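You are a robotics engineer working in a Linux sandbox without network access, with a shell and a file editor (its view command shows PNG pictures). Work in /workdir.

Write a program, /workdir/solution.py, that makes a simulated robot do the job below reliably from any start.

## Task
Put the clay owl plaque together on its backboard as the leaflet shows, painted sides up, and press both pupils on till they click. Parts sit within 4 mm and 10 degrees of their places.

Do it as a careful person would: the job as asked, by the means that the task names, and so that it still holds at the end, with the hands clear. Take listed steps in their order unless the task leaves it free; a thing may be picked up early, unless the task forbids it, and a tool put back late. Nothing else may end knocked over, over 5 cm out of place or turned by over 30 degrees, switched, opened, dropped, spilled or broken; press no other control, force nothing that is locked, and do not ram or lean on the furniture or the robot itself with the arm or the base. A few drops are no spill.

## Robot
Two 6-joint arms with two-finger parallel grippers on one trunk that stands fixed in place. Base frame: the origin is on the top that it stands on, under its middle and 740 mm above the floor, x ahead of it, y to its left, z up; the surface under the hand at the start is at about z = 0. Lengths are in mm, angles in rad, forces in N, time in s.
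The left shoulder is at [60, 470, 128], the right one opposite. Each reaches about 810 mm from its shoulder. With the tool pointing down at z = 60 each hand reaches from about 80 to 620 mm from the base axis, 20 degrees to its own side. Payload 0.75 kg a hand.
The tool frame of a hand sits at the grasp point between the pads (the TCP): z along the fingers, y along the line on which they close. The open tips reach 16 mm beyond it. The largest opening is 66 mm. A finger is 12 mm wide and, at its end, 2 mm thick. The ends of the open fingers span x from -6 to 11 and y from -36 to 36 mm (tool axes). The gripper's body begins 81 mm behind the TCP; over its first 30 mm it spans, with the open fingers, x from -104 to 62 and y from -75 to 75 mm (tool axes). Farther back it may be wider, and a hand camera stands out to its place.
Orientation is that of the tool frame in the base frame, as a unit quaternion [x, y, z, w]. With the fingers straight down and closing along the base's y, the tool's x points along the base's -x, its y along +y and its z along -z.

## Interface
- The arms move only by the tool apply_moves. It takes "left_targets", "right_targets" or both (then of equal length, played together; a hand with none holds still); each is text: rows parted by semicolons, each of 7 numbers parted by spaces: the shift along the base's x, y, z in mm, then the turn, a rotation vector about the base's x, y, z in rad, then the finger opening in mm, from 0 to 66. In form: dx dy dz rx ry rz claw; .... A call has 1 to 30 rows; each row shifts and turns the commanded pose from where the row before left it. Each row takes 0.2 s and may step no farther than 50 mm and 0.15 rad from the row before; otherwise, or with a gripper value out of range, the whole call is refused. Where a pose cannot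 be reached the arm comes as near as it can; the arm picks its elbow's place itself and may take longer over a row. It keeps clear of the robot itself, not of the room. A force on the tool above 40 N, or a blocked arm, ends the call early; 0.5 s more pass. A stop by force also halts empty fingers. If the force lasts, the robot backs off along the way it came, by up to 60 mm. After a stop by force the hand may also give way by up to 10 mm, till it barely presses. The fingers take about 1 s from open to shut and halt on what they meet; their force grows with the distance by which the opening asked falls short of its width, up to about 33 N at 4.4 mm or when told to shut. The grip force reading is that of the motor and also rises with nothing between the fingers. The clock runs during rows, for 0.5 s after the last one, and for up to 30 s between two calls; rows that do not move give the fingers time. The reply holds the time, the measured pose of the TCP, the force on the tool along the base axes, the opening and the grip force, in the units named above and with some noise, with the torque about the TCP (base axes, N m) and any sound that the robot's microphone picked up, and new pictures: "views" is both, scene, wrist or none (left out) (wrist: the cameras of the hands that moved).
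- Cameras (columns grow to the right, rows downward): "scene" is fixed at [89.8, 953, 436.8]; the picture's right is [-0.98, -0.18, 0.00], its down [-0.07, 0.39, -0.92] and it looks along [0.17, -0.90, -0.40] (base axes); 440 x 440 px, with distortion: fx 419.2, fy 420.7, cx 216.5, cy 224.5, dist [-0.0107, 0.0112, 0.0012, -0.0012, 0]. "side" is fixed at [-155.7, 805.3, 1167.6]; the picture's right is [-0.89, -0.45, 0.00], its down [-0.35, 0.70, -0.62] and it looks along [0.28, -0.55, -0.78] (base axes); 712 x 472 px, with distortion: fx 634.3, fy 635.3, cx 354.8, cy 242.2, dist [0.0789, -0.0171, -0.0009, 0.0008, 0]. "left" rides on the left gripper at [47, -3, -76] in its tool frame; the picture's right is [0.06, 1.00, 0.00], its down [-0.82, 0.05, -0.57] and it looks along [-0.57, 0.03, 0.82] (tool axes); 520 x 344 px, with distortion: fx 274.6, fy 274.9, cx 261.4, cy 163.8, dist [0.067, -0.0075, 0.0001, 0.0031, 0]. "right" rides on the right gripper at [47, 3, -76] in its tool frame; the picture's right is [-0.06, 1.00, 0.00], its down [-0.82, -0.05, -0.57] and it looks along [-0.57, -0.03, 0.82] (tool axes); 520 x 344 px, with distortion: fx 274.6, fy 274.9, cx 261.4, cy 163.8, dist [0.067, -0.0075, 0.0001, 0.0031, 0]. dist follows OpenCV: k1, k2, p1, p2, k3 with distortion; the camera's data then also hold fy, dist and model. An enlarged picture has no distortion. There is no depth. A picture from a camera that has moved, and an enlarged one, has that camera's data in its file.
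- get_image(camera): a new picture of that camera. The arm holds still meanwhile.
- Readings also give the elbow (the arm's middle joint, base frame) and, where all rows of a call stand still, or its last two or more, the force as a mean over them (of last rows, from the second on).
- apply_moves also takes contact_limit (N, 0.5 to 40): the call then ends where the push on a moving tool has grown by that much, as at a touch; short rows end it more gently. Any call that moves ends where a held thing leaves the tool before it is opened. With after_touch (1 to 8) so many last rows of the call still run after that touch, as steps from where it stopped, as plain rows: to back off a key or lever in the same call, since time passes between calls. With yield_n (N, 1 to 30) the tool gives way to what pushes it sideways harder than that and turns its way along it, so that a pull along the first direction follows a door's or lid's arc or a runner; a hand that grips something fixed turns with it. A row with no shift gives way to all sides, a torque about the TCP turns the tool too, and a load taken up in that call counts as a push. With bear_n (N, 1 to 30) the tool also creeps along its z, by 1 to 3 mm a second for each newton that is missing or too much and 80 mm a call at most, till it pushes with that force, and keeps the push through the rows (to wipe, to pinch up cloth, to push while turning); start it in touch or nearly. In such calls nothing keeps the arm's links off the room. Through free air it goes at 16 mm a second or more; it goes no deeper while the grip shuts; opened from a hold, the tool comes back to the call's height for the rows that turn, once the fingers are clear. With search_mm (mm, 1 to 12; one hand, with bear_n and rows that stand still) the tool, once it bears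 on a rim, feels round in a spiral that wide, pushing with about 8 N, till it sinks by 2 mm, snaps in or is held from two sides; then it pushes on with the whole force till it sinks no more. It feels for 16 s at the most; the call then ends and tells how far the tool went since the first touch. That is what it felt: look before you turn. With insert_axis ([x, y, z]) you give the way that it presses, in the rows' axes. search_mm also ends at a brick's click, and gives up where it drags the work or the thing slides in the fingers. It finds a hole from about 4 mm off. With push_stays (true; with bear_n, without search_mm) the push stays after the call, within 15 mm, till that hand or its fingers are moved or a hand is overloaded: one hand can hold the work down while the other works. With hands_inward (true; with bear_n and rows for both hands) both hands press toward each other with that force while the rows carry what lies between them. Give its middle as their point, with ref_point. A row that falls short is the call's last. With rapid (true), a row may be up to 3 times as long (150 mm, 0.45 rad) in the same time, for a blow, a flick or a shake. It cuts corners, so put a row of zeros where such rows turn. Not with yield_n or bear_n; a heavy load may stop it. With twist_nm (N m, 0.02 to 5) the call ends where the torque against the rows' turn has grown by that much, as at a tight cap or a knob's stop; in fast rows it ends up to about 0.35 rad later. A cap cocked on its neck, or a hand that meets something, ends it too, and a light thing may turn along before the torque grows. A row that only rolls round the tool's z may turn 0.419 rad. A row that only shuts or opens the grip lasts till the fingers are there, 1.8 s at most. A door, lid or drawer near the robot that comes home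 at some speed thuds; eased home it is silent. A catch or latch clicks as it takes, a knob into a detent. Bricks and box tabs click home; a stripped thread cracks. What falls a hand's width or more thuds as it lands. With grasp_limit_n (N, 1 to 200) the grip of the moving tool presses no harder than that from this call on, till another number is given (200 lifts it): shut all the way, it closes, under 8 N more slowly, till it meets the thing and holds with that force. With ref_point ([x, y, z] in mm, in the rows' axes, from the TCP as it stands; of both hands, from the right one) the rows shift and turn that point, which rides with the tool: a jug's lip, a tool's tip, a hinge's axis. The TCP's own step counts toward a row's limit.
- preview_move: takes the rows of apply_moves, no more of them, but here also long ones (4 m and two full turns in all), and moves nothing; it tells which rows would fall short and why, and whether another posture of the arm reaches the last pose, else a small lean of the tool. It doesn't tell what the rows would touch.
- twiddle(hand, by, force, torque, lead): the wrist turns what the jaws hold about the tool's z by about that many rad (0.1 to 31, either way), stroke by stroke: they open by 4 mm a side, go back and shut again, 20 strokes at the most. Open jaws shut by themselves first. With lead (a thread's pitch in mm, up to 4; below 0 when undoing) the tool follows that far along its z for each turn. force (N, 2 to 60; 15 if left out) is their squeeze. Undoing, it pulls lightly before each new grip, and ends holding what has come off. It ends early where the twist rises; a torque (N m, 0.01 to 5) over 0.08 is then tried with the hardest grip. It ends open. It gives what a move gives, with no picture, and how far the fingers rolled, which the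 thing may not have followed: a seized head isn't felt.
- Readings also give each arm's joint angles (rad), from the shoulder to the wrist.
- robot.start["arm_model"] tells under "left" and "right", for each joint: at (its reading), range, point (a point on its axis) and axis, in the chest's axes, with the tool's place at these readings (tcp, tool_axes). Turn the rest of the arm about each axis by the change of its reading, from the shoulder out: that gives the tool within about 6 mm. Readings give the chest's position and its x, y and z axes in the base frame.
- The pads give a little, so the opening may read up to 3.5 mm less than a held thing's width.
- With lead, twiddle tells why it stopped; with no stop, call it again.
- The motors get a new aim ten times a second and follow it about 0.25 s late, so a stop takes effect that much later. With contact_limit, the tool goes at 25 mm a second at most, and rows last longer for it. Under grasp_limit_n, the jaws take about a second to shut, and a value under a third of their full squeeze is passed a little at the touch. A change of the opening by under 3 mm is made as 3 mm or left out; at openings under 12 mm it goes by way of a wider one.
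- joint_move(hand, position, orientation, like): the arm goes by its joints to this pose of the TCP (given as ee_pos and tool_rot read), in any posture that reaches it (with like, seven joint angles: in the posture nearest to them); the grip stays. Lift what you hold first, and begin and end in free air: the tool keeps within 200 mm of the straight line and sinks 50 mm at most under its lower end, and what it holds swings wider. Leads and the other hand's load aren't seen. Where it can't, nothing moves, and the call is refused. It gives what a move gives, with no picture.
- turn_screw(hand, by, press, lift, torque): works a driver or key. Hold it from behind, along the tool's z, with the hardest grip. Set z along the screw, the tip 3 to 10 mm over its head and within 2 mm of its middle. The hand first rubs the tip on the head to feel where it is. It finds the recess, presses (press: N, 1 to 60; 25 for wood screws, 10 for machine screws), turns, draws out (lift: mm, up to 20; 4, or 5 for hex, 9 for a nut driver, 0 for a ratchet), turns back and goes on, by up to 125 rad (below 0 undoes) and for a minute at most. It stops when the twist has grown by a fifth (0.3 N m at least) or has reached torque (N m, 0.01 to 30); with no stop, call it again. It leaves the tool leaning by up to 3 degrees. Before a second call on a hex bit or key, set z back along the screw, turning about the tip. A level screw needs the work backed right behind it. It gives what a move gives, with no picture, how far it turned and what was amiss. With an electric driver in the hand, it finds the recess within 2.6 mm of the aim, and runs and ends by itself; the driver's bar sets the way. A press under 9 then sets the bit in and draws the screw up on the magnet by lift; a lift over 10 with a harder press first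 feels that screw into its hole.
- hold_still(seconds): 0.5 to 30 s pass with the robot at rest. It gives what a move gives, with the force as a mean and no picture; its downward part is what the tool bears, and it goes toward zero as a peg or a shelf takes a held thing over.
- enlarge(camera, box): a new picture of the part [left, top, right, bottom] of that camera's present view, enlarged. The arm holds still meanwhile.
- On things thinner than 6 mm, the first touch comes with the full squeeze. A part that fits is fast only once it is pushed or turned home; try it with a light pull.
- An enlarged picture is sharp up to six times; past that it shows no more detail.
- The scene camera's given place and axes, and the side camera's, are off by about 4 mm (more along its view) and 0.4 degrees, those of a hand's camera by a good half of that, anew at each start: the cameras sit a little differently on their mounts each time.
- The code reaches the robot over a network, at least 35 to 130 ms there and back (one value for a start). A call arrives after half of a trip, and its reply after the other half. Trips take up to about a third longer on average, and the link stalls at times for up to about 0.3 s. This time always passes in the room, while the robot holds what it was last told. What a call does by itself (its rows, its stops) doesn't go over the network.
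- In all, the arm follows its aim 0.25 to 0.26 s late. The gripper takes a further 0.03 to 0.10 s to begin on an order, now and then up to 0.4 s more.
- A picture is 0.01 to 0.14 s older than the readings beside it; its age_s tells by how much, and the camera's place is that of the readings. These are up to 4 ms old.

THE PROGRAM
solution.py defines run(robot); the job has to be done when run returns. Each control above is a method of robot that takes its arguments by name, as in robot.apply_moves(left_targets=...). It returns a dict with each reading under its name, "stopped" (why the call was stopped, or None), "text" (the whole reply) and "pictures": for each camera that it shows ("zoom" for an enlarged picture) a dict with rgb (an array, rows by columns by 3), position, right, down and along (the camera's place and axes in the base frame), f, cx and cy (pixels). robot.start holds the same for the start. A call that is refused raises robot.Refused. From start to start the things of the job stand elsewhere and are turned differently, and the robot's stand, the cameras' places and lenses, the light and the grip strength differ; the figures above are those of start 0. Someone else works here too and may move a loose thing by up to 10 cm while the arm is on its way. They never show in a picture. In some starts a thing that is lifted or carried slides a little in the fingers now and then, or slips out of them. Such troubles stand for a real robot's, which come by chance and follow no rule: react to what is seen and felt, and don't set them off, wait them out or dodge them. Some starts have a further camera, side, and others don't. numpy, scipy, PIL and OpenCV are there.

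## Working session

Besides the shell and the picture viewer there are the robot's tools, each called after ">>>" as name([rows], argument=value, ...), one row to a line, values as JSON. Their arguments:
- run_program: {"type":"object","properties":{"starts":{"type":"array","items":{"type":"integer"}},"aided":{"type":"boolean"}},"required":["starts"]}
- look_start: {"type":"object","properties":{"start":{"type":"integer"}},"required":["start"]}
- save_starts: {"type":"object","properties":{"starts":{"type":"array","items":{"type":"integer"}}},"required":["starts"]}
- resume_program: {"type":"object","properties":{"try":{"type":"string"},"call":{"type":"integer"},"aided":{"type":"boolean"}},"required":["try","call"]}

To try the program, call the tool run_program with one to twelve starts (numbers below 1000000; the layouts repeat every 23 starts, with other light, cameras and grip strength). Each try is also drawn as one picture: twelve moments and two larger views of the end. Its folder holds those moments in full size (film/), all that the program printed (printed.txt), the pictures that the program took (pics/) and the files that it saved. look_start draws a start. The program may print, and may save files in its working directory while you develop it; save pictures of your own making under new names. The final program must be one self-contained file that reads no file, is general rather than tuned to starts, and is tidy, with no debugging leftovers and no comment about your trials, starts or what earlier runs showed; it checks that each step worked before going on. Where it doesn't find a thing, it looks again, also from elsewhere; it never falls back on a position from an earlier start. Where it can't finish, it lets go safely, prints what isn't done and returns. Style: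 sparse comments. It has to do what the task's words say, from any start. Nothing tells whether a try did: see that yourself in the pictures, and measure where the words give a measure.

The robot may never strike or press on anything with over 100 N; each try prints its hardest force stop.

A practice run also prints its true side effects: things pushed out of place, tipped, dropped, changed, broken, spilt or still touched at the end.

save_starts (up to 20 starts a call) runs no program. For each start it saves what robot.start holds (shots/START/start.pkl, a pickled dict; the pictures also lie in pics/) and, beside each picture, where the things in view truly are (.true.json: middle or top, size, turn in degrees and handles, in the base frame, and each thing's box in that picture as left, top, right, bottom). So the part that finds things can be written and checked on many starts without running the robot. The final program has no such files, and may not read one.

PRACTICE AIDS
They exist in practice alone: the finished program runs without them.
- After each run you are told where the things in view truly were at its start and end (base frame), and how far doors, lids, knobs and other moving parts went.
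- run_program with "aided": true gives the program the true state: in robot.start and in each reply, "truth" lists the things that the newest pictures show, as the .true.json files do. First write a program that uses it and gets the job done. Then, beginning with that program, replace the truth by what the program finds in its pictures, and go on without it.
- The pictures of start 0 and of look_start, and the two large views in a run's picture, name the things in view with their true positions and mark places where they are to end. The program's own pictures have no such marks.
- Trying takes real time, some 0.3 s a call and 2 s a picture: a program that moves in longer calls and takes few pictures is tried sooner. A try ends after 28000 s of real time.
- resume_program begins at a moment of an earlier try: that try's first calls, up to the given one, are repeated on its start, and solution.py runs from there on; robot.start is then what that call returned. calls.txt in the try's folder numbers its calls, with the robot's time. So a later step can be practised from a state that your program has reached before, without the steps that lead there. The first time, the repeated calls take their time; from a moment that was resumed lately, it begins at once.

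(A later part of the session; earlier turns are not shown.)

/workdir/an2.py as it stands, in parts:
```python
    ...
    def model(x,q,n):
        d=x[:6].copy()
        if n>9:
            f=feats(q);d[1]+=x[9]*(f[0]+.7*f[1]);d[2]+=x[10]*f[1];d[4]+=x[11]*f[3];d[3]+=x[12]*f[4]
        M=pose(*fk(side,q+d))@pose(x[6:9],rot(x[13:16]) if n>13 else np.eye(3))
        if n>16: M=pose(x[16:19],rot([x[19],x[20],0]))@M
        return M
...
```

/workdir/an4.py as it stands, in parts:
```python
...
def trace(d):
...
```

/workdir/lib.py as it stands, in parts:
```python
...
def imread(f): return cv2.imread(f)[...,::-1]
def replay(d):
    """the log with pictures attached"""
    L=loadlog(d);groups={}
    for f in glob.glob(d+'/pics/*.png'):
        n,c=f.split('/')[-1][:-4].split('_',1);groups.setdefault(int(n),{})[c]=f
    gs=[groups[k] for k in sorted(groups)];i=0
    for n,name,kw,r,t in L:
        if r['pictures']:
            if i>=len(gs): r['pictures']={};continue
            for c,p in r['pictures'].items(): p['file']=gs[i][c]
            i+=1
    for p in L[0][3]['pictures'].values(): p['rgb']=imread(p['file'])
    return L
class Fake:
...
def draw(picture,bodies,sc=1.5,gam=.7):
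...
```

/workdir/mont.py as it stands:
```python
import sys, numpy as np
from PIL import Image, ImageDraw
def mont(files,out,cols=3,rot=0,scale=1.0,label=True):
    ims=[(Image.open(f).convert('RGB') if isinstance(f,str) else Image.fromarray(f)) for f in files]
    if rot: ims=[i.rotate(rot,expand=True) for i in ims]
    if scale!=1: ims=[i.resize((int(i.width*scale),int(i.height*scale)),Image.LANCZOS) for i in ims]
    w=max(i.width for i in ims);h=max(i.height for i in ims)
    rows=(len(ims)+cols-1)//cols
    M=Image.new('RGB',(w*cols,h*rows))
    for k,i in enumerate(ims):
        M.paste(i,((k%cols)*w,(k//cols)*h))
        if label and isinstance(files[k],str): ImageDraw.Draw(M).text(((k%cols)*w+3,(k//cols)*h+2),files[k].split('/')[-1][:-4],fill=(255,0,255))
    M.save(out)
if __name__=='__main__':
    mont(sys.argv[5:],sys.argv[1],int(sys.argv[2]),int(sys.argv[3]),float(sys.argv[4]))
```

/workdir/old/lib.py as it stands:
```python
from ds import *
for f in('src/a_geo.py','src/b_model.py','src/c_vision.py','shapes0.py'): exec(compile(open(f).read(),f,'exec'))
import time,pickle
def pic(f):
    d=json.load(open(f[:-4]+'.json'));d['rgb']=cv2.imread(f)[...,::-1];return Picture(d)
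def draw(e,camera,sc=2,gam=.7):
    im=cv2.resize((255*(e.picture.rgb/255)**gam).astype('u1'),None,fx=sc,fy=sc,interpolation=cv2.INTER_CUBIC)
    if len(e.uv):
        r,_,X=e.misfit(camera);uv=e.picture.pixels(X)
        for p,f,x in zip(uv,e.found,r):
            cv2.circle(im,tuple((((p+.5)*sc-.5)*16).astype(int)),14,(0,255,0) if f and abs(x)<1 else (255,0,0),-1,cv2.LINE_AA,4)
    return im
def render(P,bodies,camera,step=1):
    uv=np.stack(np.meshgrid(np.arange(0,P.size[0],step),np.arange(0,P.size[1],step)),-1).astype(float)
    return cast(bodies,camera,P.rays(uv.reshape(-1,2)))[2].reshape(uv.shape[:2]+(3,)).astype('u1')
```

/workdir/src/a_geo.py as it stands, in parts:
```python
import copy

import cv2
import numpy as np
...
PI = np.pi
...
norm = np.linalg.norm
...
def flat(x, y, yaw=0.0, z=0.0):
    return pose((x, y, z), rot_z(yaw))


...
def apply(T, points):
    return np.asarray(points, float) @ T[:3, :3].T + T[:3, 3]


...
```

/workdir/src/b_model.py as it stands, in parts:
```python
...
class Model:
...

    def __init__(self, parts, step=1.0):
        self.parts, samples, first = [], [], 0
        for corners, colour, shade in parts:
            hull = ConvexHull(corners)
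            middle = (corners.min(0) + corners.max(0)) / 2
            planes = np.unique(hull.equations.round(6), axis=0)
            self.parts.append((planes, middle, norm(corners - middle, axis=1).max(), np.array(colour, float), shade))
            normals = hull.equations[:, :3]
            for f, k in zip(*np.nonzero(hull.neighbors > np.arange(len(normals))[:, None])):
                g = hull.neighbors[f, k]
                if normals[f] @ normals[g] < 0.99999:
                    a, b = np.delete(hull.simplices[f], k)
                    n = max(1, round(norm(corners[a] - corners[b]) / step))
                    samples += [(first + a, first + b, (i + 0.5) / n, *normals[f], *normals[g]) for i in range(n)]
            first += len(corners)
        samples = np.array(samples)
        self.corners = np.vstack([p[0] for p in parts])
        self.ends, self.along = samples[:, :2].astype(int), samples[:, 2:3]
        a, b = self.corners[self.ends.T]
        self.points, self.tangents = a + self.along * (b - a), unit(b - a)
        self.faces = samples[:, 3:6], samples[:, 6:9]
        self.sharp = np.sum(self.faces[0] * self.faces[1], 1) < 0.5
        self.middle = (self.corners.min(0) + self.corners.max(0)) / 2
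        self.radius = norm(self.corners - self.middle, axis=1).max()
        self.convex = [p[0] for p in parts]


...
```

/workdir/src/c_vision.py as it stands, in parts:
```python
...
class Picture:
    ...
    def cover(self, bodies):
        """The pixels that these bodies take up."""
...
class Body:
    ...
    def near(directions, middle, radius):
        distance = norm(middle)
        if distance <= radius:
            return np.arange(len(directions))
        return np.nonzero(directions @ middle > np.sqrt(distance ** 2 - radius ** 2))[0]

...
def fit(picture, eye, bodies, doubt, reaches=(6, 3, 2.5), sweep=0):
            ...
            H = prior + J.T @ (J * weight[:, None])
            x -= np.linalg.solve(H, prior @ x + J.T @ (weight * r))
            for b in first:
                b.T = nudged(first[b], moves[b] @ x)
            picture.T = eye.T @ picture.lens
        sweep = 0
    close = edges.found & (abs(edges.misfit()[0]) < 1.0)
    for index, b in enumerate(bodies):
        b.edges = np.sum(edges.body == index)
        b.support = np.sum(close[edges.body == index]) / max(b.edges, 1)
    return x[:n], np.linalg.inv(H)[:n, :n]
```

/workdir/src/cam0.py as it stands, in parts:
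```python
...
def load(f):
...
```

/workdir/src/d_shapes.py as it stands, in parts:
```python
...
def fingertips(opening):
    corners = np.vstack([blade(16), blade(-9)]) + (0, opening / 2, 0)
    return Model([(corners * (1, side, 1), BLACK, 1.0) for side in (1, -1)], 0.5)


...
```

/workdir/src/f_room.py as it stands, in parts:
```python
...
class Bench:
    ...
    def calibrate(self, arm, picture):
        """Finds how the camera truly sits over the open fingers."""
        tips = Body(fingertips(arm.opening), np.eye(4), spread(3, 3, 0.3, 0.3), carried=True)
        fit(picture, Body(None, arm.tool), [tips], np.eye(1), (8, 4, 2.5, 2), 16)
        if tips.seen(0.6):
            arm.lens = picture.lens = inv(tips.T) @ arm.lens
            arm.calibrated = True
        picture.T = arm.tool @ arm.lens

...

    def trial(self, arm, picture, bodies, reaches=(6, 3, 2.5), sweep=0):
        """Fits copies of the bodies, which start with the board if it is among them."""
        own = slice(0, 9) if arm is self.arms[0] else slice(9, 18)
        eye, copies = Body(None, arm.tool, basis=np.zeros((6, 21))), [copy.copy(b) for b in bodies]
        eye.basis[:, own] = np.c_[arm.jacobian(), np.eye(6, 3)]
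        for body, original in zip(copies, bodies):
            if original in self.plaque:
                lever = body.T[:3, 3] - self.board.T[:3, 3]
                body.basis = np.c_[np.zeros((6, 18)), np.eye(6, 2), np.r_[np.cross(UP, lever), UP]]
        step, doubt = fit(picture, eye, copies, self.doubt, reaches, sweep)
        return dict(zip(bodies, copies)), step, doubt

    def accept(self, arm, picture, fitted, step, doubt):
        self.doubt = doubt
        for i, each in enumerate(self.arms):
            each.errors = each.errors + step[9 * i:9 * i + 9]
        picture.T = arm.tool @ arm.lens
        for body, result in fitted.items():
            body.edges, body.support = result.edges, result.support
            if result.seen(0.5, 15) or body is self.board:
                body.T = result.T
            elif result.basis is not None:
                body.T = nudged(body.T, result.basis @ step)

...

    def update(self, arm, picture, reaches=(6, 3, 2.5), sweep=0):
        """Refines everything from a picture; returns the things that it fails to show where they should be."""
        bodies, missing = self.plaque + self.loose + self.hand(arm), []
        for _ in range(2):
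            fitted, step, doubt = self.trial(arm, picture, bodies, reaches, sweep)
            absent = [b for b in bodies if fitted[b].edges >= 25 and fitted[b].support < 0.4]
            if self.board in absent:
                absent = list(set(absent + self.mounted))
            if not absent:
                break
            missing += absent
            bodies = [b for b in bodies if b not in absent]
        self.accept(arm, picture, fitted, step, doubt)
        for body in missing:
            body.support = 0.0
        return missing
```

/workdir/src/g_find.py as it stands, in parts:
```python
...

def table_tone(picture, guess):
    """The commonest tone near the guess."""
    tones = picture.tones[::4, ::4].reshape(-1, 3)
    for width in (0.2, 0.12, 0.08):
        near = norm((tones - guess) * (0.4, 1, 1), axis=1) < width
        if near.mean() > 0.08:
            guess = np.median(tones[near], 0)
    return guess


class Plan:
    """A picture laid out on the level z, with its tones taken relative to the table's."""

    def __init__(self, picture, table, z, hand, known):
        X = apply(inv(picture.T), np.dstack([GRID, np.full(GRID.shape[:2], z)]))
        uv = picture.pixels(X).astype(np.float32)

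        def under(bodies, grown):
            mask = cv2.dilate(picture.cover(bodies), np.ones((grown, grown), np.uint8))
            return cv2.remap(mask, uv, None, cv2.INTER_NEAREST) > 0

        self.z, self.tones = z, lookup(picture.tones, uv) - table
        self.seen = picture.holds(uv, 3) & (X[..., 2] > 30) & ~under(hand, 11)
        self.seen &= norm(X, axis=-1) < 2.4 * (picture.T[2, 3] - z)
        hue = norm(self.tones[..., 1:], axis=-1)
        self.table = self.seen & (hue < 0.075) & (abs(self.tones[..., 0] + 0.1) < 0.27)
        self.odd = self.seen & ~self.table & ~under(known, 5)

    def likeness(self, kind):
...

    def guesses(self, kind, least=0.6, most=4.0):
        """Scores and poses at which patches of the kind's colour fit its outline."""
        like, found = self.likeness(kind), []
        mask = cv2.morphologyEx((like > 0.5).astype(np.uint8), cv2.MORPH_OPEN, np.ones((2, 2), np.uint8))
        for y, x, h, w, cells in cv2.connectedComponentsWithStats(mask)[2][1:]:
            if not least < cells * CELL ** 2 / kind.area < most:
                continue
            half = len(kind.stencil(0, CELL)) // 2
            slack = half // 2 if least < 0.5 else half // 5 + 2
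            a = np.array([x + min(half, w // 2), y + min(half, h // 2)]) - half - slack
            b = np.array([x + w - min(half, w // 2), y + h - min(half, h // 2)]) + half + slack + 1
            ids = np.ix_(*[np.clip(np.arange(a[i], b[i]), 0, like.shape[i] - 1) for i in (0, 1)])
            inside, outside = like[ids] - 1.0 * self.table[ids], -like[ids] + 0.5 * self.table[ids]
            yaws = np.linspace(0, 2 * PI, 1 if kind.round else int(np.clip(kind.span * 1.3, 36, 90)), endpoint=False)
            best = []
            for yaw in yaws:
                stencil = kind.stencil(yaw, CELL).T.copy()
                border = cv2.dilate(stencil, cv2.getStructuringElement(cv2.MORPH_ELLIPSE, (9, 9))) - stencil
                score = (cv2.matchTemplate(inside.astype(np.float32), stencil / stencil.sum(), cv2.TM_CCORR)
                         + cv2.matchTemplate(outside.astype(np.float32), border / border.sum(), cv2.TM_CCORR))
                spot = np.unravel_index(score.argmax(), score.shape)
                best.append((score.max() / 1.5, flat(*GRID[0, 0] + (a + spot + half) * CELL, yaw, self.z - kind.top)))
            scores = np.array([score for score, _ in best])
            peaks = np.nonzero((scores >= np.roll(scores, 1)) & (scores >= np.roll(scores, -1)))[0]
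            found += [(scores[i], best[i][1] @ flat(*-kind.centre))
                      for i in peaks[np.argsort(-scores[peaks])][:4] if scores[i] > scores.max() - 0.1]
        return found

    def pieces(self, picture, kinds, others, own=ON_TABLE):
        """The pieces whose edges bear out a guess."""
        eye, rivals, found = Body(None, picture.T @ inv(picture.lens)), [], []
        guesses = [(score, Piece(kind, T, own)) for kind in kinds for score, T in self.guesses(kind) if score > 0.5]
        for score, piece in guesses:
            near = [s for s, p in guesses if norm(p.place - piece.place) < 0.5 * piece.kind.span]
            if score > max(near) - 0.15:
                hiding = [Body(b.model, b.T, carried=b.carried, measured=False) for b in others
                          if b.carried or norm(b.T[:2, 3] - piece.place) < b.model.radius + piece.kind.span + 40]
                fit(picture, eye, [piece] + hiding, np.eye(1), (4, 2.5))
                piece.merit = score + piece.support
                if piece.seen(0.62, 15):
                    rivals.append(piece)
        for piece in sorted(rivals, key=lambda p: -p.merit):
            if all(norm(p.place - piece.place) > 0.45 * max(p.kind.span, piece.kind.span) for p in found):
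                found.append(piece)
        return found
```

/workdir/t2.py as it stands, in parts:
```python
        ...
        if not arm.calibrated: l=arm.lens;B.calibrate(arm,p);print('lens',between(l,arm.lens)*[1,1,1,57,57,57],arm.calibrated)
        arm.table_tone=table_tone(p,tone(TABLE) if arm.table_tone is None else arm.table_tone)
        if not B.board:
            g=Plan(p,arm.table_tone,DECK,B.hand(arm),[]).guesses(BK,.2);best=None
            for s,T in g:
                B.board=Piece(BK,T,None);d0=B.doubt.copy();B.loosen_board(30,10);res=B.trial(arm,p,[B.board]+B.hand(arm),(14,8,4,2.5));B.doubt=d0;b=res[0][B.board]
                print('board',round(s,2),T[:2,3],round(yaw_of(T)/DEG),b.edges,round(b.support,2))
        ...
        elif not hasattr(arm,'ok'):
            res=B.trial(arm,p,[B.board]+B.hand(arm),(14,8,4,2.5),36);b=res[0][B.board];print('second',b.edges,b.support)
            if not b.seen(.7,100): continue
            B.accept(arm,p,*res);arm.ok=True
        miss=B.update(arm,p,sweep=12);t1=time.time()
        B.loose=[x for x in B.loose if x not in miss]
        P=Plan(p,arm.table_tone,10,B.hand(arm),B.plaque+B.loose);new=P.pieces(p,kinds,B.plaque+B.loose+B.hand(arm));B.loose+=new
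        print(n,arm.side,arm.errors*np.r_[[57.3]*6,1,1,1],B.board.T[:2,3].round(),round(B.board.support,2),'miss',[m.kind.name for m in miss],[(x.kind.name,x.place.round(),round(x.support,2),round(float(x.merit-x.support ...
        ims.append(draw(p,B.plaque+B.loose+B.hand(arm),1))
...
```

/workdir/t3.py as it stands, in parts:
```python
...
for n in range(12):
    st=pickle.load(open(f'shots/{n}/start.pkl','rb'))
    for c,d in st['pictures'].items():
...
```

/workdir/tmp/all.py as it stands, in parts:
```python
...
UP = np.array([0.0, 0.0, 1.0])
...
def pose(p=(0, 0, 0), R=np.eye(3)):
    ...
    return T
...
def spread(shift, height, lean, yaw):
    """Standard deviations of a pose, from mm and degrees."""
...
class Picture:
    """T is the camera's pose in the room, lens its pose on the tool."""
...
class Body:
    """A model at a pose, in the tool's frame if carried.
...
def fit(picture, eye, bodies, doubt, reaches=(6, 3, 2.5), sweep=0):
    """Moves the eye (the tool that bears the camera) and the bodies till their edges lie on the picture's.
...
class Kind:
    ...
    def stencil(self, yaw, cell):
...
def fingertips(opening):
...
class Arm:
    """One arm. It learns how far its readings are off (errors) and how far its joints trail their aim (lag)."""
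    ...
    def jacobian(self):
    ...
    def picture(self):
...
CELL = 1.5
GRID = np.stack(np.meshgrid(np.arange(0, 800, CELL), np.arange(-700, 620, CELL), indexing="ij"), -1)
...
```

```bash
cd /workdir && python3 - <<'EOF'
import re
s=open('src/g_find.py').read()
a=s.index('def table_tone');b=s.index('class Plan')
s=s[:a]+'''def table_tone(picture):
    """The commonest tone among the greenest parts of a picture."""
    tones = picture.tones[::4, ::4].reshape(-1, 3)
    tones = tones[tones[:, 0] > np.percentile(tones[:, 0], 90) - 0.45]
    green = -np.maximum(tones[:, 1], tones[:, 2] - 0.05)
    guess = np.median(tones[green >= np.percentile(green, 85)], 0)
    for _ in range(3):
        guess = np.median(tones[norm((tones - guess) * (0.3, 1, 1), axis=1) < 0.06], 0)
    return guess


def grown(mask, cells):
    return cv2.dilate(mask.astype(np.uint8), cv2.getStructuringElement(cv2.MORPH_ELLIPSE, (2 * cells + 1,) * 2)) > 0


@functools.cache
def stencils(kind):
    """For each yaw, weights over the kind's outline and over a border round it."""
    table = []
    for yaw in np.linspace(0, 2 * PI, 1 if kind.round else int(np.clip(kind.span * 1.3, 36, 90)), endpoint=False):
        inner = kind.stencil(yaw, CELL).T.copy()
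        border = cv2.dilate(inner, cv2.getStructuringElement(cv2.MORPH_ELLIPSE, (9, 9))) - inner
        table.append((yaw, inner / inner.sum(), border / border.sum()))
    return table


'''+s[b:]
s=s.replace('class Plan:','class Chart:')
a=s.index('    def guesses');b=s.index('    def pieces')
s=s[:a]+'''    def guesses(self, kind, whole=True):
        """Scores and poses at which patches of the kind's colour fit its outline."""
        like, found, half = self.likeness(kind), [], len(stencils(kind)[0][1]) // 2
        mask = cv2.morphologyEx((like > 0.5).astype(np.uint8), cv2.MORPH_OPEN, np.ones((2, 2), np.uint8))
        for y, x, h, w, cells in cv2.connectedComponentsWithStats(mask)[2][1:]:
            if not (0.55 if whole else 0.08) < cells * CELL ** 2 / kind.area < 5:
                continue
            inset, slack = np.minimum(half, (w // 2, h // 2)), half // 5 + 2 if whole else half * 2 // 3
            a, b = (x, y) + inset - half - slack, (x + w, y + h) - inset + half + slack + 1
            ids = np.ix_(*[np.clip(np.arange(a[i], b[i]), 0, like.shape[i] - 1) for i in (0, 1)])
            table, best = self.table[ids].astype(np.float32), []
            for yaw, inner, border in stencils(kind):
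                score = (cv2.matchTemplate(like[ids] - table, inner, cv2.TM_CCORR)
                         + cv2.matchTemplate(table / 2 - like[ids], border, cv2.TM_CCORR))
                i, j = np.unravel_index(score.argmax(), score.shape)
                seen = self.seen[ids][i:i + len(inner), j:j + len(inner)]
                T = flat(*GRID[0, 0] + (a + (i, j) + half) * CELL, yaw, self.z - kind.top) @ flat(*-kind.centre)
                best.append((score.max() / 1.5, T, not whole or np.sum(border * seen) > 0.88))
            scores = np.array([score for score, _, _ in best])
            peaks = np.nonzero((scores >= np.roll(scores, 1)) & (scores >= np.roll(scores, -1)))[0]
            found += [best[i][:2] for i in peaks[np.argsort(-scores[peaks])][:4]
                      if scores[i] > scores.max() - 0.1 and best[i][2]]
        return found

'''+s[b:]
s=s.replace('if score > 0.5]','if score > 0.4]').replace('max(near) - 0.15','max(near) - 0.25').replace('piece.merit = score + piece.support','piece.merit = score / 2 + piece.support').replace('piece.seen(0.62, 15)','piece.seen(0.72, 15)')
s=s.replace('def under(bodies, grown):\n            mask = cv2.dilate(picture.cover(bodies), np.ones((grown, grown), np.uint8))','def under(bodies, margin):\n            mask = grown(picture.cover(bodies), margin).astype(np.uint8)').replace('under(hand, 11)','under(hand, 4)').replace('under(known, 5)','under(known, 2)')
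s+='''

class Relief:
    """Heights over a grid."""

    def __init__(self, origin, cell, heights):
        self.origin, self.cell, self.heights = origin, cell, heights

    @classmethod
    def of(cls, bodies, centre, margin, half=160, cell=0.4):
        relief = cls(centre[:2] - half, cell, np.zeros((int(2 * half / cell),) * 2, np.float32))
        for corners in sorted((apply(b.T, c) for b in bodies for c in b.model.convex), key=lambda c: c[:, 2].max()):
            relief.fill(corners, corners[:, 2].max())
        return relief.widened(margin)

    def fill(self, corners, height):
        hull = cv2.convexHull(((corners[:, 1::-1] - self.origin[::-1]) / self.cell).round().astype(np.int32))
        cv2.fillConvexPoly(self.heights, hull, float(height))

    def widened(self, margin):
        disc = cv2.getStructuringElement(cv2.MORPH_ELLIPSE, (2 * round(margin / self.cell) + 1,) * 2)
        return Relief(self.origin, self.cell, cv2.dilate(self.heights, disc))

    def gap(self, points):
        """How far the points stay above it."""
        i, j = np.clip(((points[:, :2] - self.origin) / self.cell + 0.5).astype(int), 0,
                       np.array(self.heights.shape) - 1).T
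        return (points[:, 2] - self.heights[i, j]).min()


class Room:
    """What has been seen of the table, and what rises from it: the robot's stand, the leaflet, the wall."""

    STEP = 4
    SPOTS = GRID[::STEP, ::STEP]

    def __init__(self):
        self.bare, self.taken, self.hint = np.zeros((3,) + self.SPOTS.shape[:2], bool)
        self.looked = np.zeros(self.SPOTS.shape[:2])
        self.shape()

    def note(self, chart, kinds):
        def coarse(mask):
            return cv2.blur(mask.astype(np.float32), (self.STEP, self.STEP))[::self.STEP, ::self.STEP] > 0.7

        seen = coarse(chart.seen)
        self.bare |= coarse(chart.seen & ~chart.odd)
        self.taken |= coarse(chart.odd)
        self.hint[seen] = coarse(sum((chart.likeness(kind) > 0.5 for kind in kinds), chart.odd * 0) > 0)[seen]
        self.looked += np.minimum(cv2.distanceTransform(seen.astype(np.uint8), cv2.DIST_L2, 3) / 5, 1)
        self.shape()

    def shape(self):
        x, y = np.moveaxis(self.SPOTS, -1, 0)
        solid = (self.taken & ~self.bare).astype(np.uint8)
        leaflet = cv2.morphologyEx(solid * (x > 480), cv2.MORPH_OPEN, np.ones((3, 25), np.uint8))
        heights = np.minimum(np.maximum.accumulate(leaflet, 0).cumsum(0) * 2 * CELL * self.STEP, 290)
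        wall = cv2.morphologyEx(solid * (y < -570) * (x > 180), cv2.MORPH_OPEN, np.ones((15, 3), np.uint8))
        heights[:, y[0] <= y[wall > 0].max(initial=-690)] = 600
        for centre, radius, height in (((0, 0), 56, 62), ((0, 0), 42, 400), ((60, 470), 112, 25), ((60, 470), 72, 180),
                                       ((60, -470), 112, 25), ((60, -470), 72, 180)):
            heights = np.maximum(heights, height * (norm(self.SPOTS - centre, axis=-1) < radius))
        self.relief = Relief(self.SPOTS[0, 0], CELL * self.STEP, heights.astype(np.float32))
        self.near, self.far = self.relief.widened(6), self.relief.widened(24)

    def wanted(self):
        """How much a look at each spot promises."""
        x, y = np.moveaxis(self.SPOTS, -1, 0)
        likely = (self.near.heights == 0) * (x > 25) * (0.1 + (x < 660) * (y > -590) * (y < 520))
        return likely * (0.15 ** self.looked + 25 * self.hint * 0.35 ** self.looked)

    def forget(self, place, radius):
        self.looked[norm(self.SPOTS - place, axis=-1) < radius] = -0.7
'''
open('src/g_find.py','w').write(s)
s=open('src/a_geo.py').read().replace('import copy\n','import copy\nimport functools\n');open('src/a_geo.py','w').write(s)
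s=open('src/c_vision.py').read()
s=s.replace('''        b.edges = np.sum(edges.body == index)
        b.support = np.sum(close[edges.body == index]) / max(b.edges, 1)''','''        clear = (edges.body == index) & (close | (norm(edges.contrast, axis=1) > 0.2))
        b.edges = clear.sum()
        b.support = close[clear].sum() / max(b.edges, 1)''')
open('src/c_vision.py','w').write(s)
EOF
sed -i 's/Plan(/Chart(/g; s/table_tone(p,tone(TABLE) if arm.table_tone is None else arm.table_tone)/table_tone(p)/; s/guesses(BK,.2)/guesses(BK,False)/; s/x.merit-x.support/2*(x.merit-x.support)/' t2.py
python3 t2.py runs/011_start1 tips; python3 t2.py runs/009_start1 | grep -o "miss.*"
```

```text
lens [0. 0. 0. 0. 0. 0.] False
board 0.36 [325.5  12.5] 84 167 0.89
board 0.36 [325.5  12.5] -96 312 0.98
board 0.3 [345. -10.] -20 242 0.28
board 0.3 [345. -10.] 160 273 0.24
4 left [ 0.1 -0.5 -0.3 -2.5 -2.   0.1 -0.   0.3  0.7] [326. -15.] 0.98 miss [] [] 1.0 1.9
tipz [335.5  81.8 201.5] 210.9
lens [-1.4 -1.2 -2.9 -0.1 -0.   0. ] True
6 left [ 0.  -0.7 -0.2 -2.4 -1.9  0.  -0.6 -0.3 -0.9] [327. -13.] 0.65 miss [] [('medium right wing', ([ 347., -175.]), (0.95), 0.54)] 0.1 0.5
tipz [369.3 115.3  98.8] 108.9
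10 left [ 0.  -0.7 -0.2 -2.4 -1.9  0.  -0.6 -0.3 -0.9] [327. -13.] 0.0 miss ['backboard'] [] 0.0 0.1
tipz [371.4 115.8  35.9] 46.0
21 left [ 0.  -0.7 -0.2 -2.4 -1.9 -0.1 -0.6 -0.3 -0.8] [327. -13.] 0.4 miss [] [] 0.0 0.1
tipz [372.5 115.9   2.9] 13.3
1
miss [] [] 0.8 0.9
miss [] [('medium breast piece', ([512., 212.]), (0.99), 0.59)] 0.0 1.9
miss [] [('head', ([549., 357.]), (0.98), 0.8)] 0.0 1.6
miss [] [('branch', ([388., 325.]), (0.93), 0.8)] 0.0 1.1
miss [] [('long left wing', ([274., 373.]), (1.0), 0.84)] 0.1 1.3
miss [] [('long breast piece', ([245., 150.]), (1.0), 0.82)] 0.1 0.8
miss [] [('medium right wing', ([ 245., -178.]), (0.83), 0.57)] 0.0 0.9
miss [] [('medium left wing', ([291., 244.]), (0.99), 0.79)] 0.1 0.5
miss [] [('pupil', ([ 152., -158.]), (1.0), 0.83)] 0.1 0.4
miss [] [('medium right wing', ([ 373., -173.]), (1.0), 0.75)] 0.1 0.8
miss [] [('face', ([ 449., -305.]), (0.96), 0.82)] 0.0 0.8
miss [] [('pupil', ([ 393., -386.]), (1.0), 0.88), ('eye ring', ([ 340., -380.]), (1.0), 0.8), ('beak', ([ 243., -330.]), (0.97), 0.77)] 0.0 0.3
miss [] [('foot', ([ 227., -236.]), (0.88), 0.66)] 0.1 0.3
miss [] [('short right wing', ([ 162., -283.]), (0.99), 0.71), ('foot', ([ 103., -323.]), (0.88), 0.67)] 0.1 0.5
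miss [] [('short left wing', ([149., -89.]), (0.98), 0.76)] 0.1 0.4
miss [] [('eye ring', ([ 301., -240.]), (1.0), 0.79)] 0.1 0.1
```

```bash
cd /workdir && python3 - <<'EOF'
s=open('src/f_room.py').read()
a=s.index('    def trial');b=s.index('    def accept')
s=s[:a]+'''    def eye(self, arm):
        basis, first = np.zeros((6, 21)), 9 * self.arms.index(arm)
        basis[:, first:first + 9] = np.c_[arm.jacobian(), np.eye(6, 3)]
        return Body(None, arm.tool, basis=basis)

    def with_board(self, point):
        return np.c_[np.zeros((6, 18)), np.eye(6, 2), np.r_[np.cross(UP, point - self.board.T[:3, 3]), UP]]

    def blur(self, arm, picture):
        """By how many pixels the board's expected place in a picture is in doubt."""
        eye, point = self.eye(arm), picture.T[:3, 3] + picture.T[:3, 2] * picture.T[2, 3] / -picture.T[2, 2]
        moves = eye.basis[:3] + np.cross(eye.basis[3:].T, point - eye.T[:3, 3]).T - self.with_board(point)[:3]
        return np.sqrt(np.trace(moves @ self.doubt @ moves.T)) * picture.f[0] / norm(point - picture.T[:3, 3])

    def trial(self, arm, picture, bodies, slack=0.0):
        """Fits copies of the bodies, searching slack pixels farther than the doubt calls for."""
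        copies = [copy.copy(b) for b in bodies]
        for body, original in zip(copies, bodies):
            if original in self.plaque:
                body.basis = self.with_board(body.T[:3, 3])
        picture.T = arm.tool @ arm.lens
        sweep = 2 * round(min(1.3 * self.blur(arm, picture) + slack / 2 + 2, 22))
        reaches = [r for r in (14, 8) if r < sweep / 2] + [5, 3, 2.5]
        step, doubt = fit(picture, self.eye(arm), copies, self.doubt, reaches, sweep)
        return dict(zip(bodies, copies)), step, doubt

'''+s[b:]
s=s.replace('def update(self, arm, picture, reaches=(6, 3, 2.5), sweep=0):','def update(self, arm, picture, slack=0.0):').replace('self.trial(arm, picture, bodies, reaches, sweep)','self.trial(arm, picture, bodies, slack)')
open('src/f_room.py','w').write(s)
EOF
sed -i 's/,(14,8,4,2.5),36)/)/; s/,(14,8,4,2.5))/)/; s/B.update(arm,p,sweep=12)/B.update(arm,p,6)/' t2.py
python3 t2.py runs/011_start1 tips
```

```text
lens [0. 0. 0. 0. 0. 0.] False
board 0.36 [325.5  12.5] 84 168 0.89
board 0.36 [325.5  12.5] -96 263 0.98
board 0.3 [345. -10.] -20 260 0.2
board 0.3 [345. -10.] 160 259 0.19
4 left [ 0.1 -0.5 -0.3 -2.6 -1.9  0.1  0.   0.3  0.8] [325. -15.] 0.98 miss [] [] 1.1 1.9
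tipz [335.1  82.1 201.9] 210.9
lens [-1.4 -1.2 -2.9 -0.1 -0.   0. ] True
6 left [ 0.1 -0.7 -0.2 -2.5 -1.9  0.3 -0.6 -0.3 -0.4] [326. -13.] 0.63 miss [] [('medium right wing', ([ 345., -176.]), (0.94), 0.53)] 0.1 0.5
tipz [369.1 115.3  99.4] 108.9
10 left [ 0.1 -0.7 -0.2 -2.5 -1.9  0.3 -0.6 -0.3 -0.4] [326. -13.] 0.0 miss ['backboard'] [] 0.1 0.1
tipz [371.3 115.8  36.4] 46.0
21 left [ 0.  -0.6 -0.2 -2.5 -1.9  0.2 -0.6 -0.2 -0.2] [327. -14.] 0.3 miss [] [] 0.0 0.1
tipz [372.4 115.9   3.4] 13.3
1
```

View /workdir/tmp/a.png

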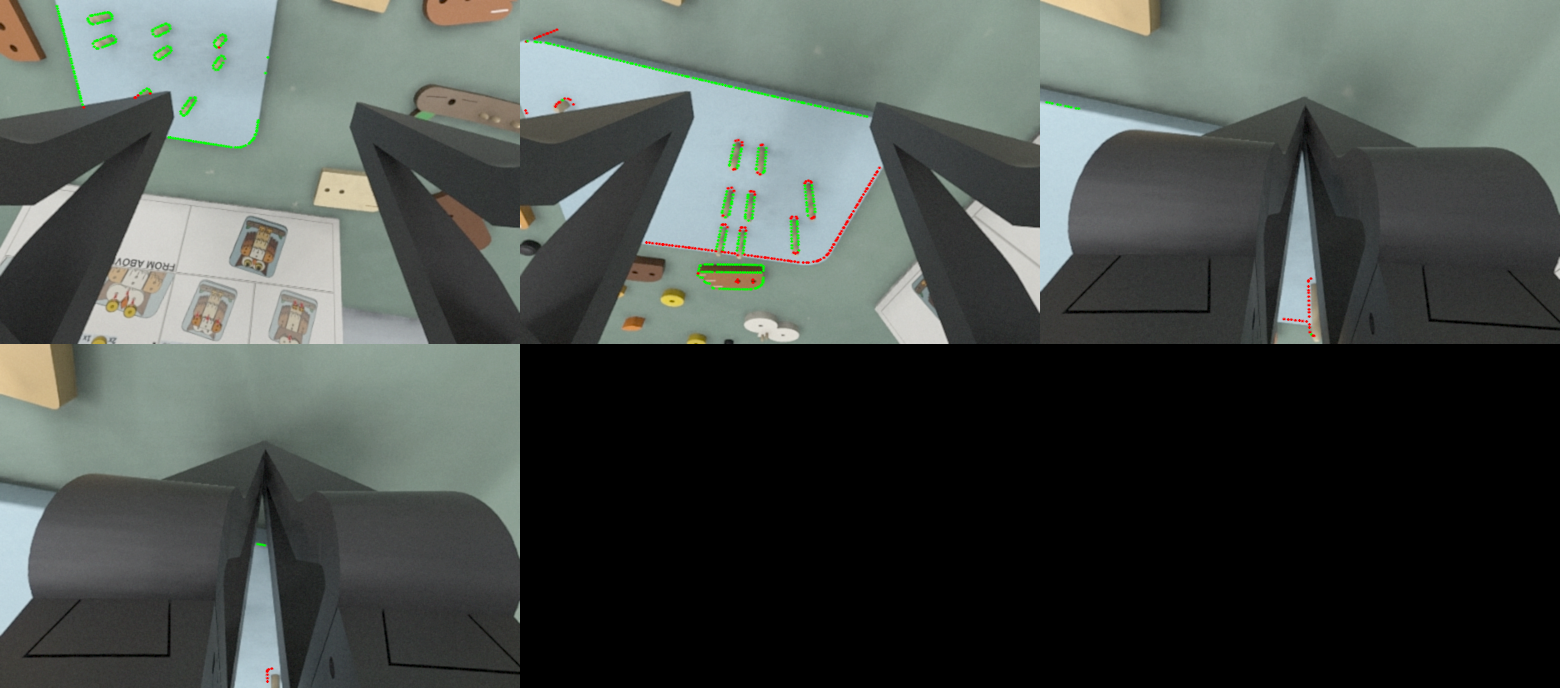

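```bash
cd /workdir && cat > t4.py <<'EOF'
from lib import *
ims=[]
def go(st,r,side,tag):
    arm=Arm(Fake(st),side);arm.note(r);d=dict(r['pictures'][side])
    if 'rgb' not in d: d['rgb']=imread(d['file'])
    p=Picture(d);p.lens=arm.lens
    tips = Body(fingertips(arm.opening), pose((0,0,0)), spread(3, 3, 0.3, 0.3), carried=True)
    fit(p, Body(None, arm.tool), [tips], np.eye(1), (8, 4, 2.5, 2), 16)
    print(tag,side[0],tips.T[:3,3],tips.edges,round(tips.support,2),end=' | ')
    if tips.support<.85: ims.append(draw(p,[tips],1)[40:240])
L=replay('runs/011_start1');go(L[0][3],L[4][3],'left','x')
for n in range(12):
    st=pickle.load(open(f'shots/{n}/start.pkl','rb'));print()
    for s in('left','right'): go(st,st,s,n)
if ims: mont(ims[:6],'tmp/a.png',2)
EOF
python3 t4.py
```

```text
x l [1.5 1.1 3. ] 199 0.59 | 
0 l [0.2 0.1 1.1] 206 0.61 | 0 r [ 1.1 -2.5 -4.1] 204 0.55 | 
1 l [1.5 1.1 3. ] 195 0.57 | 1 r [ 2.  -1.7 -0.5] 197 0.6 | 
2 l [ 2.5  1.9 -0. ] 195 0.62 | 2 r [-1.8 -1.7 -2.1] 200 0.61 | 
3 l [-1.4 -1.   0.4] 189 0.6 | 3 r [-0.7 -0.5 -3.1] 201 0.6 | 
4 l [ 2.  -0.7 -3.7] 203 0.58 | 4 r [ 0.8 -1.  -2.4] 204 0.59 | 
5 l [-1.1  1.2  0.3] 205 0.57 | 5 r [-0.  -0.3 -2.3] 190 0.61 | 
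6 l [ 0.9  1.5 -2.1] 203 0.6 | 6 r [-1.4 -2.8  4.4] 200 0.6 | 
7 l [-1.3  2.2  0.5] 204 0.6 | 7 r [ 1.2  1.3 -0.6] 194 0.55 | 
8 l [-1.2  0.1 -0.3] 201 0.63 | 8 r [-0.3 -0.9 -0.3] 197 0.52 | 
9 l [ 1.  -0.2  0.1] 195 0.51 | 9 r [-2.1 -0.9  0. ] 201 0.6 | 
10 l [ 1.2 -3.1  1.6] 197 0.6 | 10 r [ 1.7  0.4 -2.6] 199 0.6 | 
11 l [-3.3 -0.7  5.1] 197 0.6 | 11 r [ 1.4 -1.5 -0.6] 194 0.59 | 
```

View /workdir/tmp/a.png

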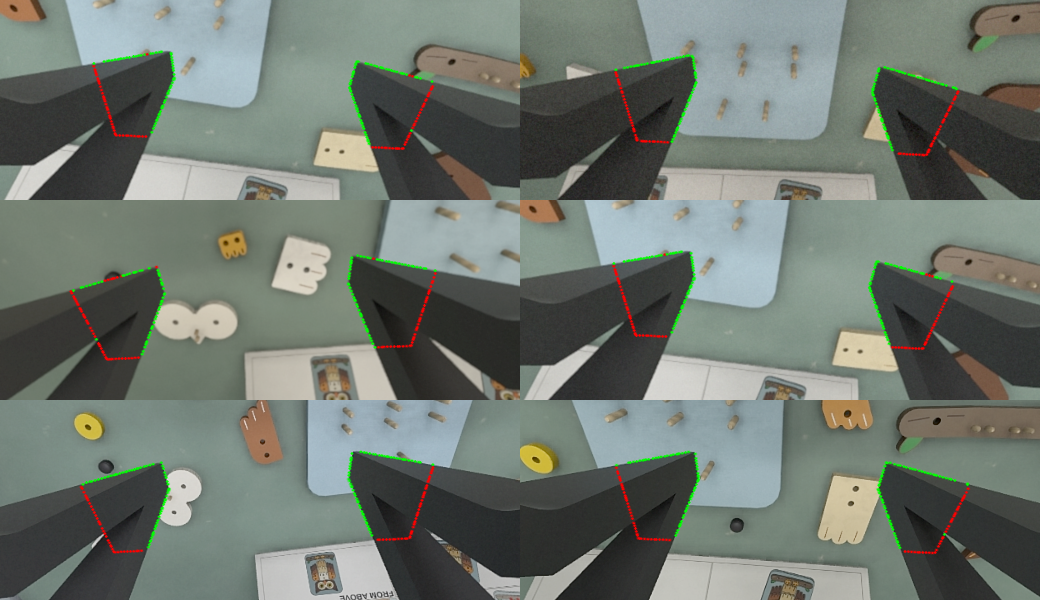

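```bash
cd /workdir && python3 - <<'EOF'
s=open('src/b_model.py').read()
s=s.replace('def __init__(self, parts, step=1.0):','def __init__(self, parts, step=1.0, cut=-np.inf):')
s=s.replace('''                if normals[f] @ normals[g] < 0.99999:
                    a, b = np.delete(hull.simplices[f], k)
''','''                a, b = np.delete(hull.simplices[f], k)
                if normals[f] @ normals[g] < 0.99999 and corners[[a, b], 2].max() > cut:
''')
open('src/b_model.py','w').write(s)
s=open('src/d_shapes.py').read()
s=s.replace('for side in (1, -1)], 0.5)','for side in (1, -1)], 0.5, cut=-9)')
open('src/d_shapes.py','w').write(s)
s=open('src/f_room.py').read().replace('tips.seen(0.6)','tips.seen(0.75)')
open('src/f_room.py','w').write(s)
EOF
python3 t4.py | tr -s ' ' | cut -c1-100; python3 t2.py runs/011_start1 tips
```

```text
x l [1.5 1.1 3. ] 147 0.99 | 
0 l [0.2 0.2 1.1] 147 0.99 | 0 r [ 1.1 -2.5 -4.2] 158 0.94 | 
1 l [1.5 1.1 3. ] 146 0.97 | 1 r [ 2. -1.7 -0.6] 154 1.0 | 
2 l [ 2.5 1.9 -0.1] 151 1.0 | 2 r [-1.8 -1.7 -2.1] 151 0.97 | 
3 l [-1.4 -1. 0.4] 146 1.0 | 3 r [-0.7 -0.5 -3.1] 153 1.0 | 
4 l [ 2. -0.6 -3.7] 155 0.97 | 4 r [ 0.8 -1. -2.4] 155 1.0 | 
5 l [-1.1 1.2 0.3] 149 0.93 | 5 r [-0. -0.3 -2.3] 147 0.99 | 
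6 l [ 0.9 1.5 -2.1] 153 0.99 | 6 r [-1.4 -2.8 4.5] 140 0.99 | 
7 l [-1.3 2.2 0.5] 151 0.99 | 7 r [ 1.2 1.3 -0.6] 150 0.92 | 
8 l [-1.2 0.1 -0.3] 147 0.99 | 8 r [-0.3 -0.9 -0.3] 144 0.83 | 
9 l [ 1. -0.2 0.1] 148 0.86 | 9 r [-2.1 -0.9 0. ] 150 1.0 | 
10 l [ 1.2 -3.1 1.6] 143 1.0 | 10 r [ 1.7 0.4 -2.6] 154 1.0 | 
11 l [-3.4 -0.7 5.1] 133 1.0 | 11 r [ 1.4 -1.5 -0.6] 148 0.97 | 
lens [-1.4 -1.3 -2.9 -0.1 -0.1  0. ] True
board 0.36 [328.5  11. ] 84 161 0.89
board 0.36 [328.5  11. ] -96 299 1.0
board 0.29 [346.5  -5.5] -24 281 0.16
board 0.29 [346.5  -5.5] 156 258 0.11
4 left [ 0.1 -0.3 -0.2 -2.6 -2.4  0.1  0.   0.3  0.2] [328. -17.] 1.0 miss [] [] 1.2 1.8
tipz [336.   80.5 198.5] 210.9
6 left [-0.  -0.6 -0.2 -2.6 -1.7 -2.  -0.6 -0.5 -2.3] [330. -14.] 0.95 miss [] [('medium right wing', ([ 355., -172.]), (0.96), 0.57)] 0.1 0.6
tipz [367.8 114.6  96.4] 108.9
10 left [-0.  -0.6 -0.2 -2.6 -1.7 -2.  -0.6 -0.5 -2.4] [330. -14.] 0.53 miss [] [] 0.0 0.1
tipz [369.9 115.2  33.5] 46.0
21 left [-0.  -0.6 -0.2 -2.6 -1.7 -2.  -0.6 -0.5 -2.4] [330. -14.] 0.0 miss [] [] 0.0 0.1
tipz [370.9 115.6   0.8] 13.3
1
```

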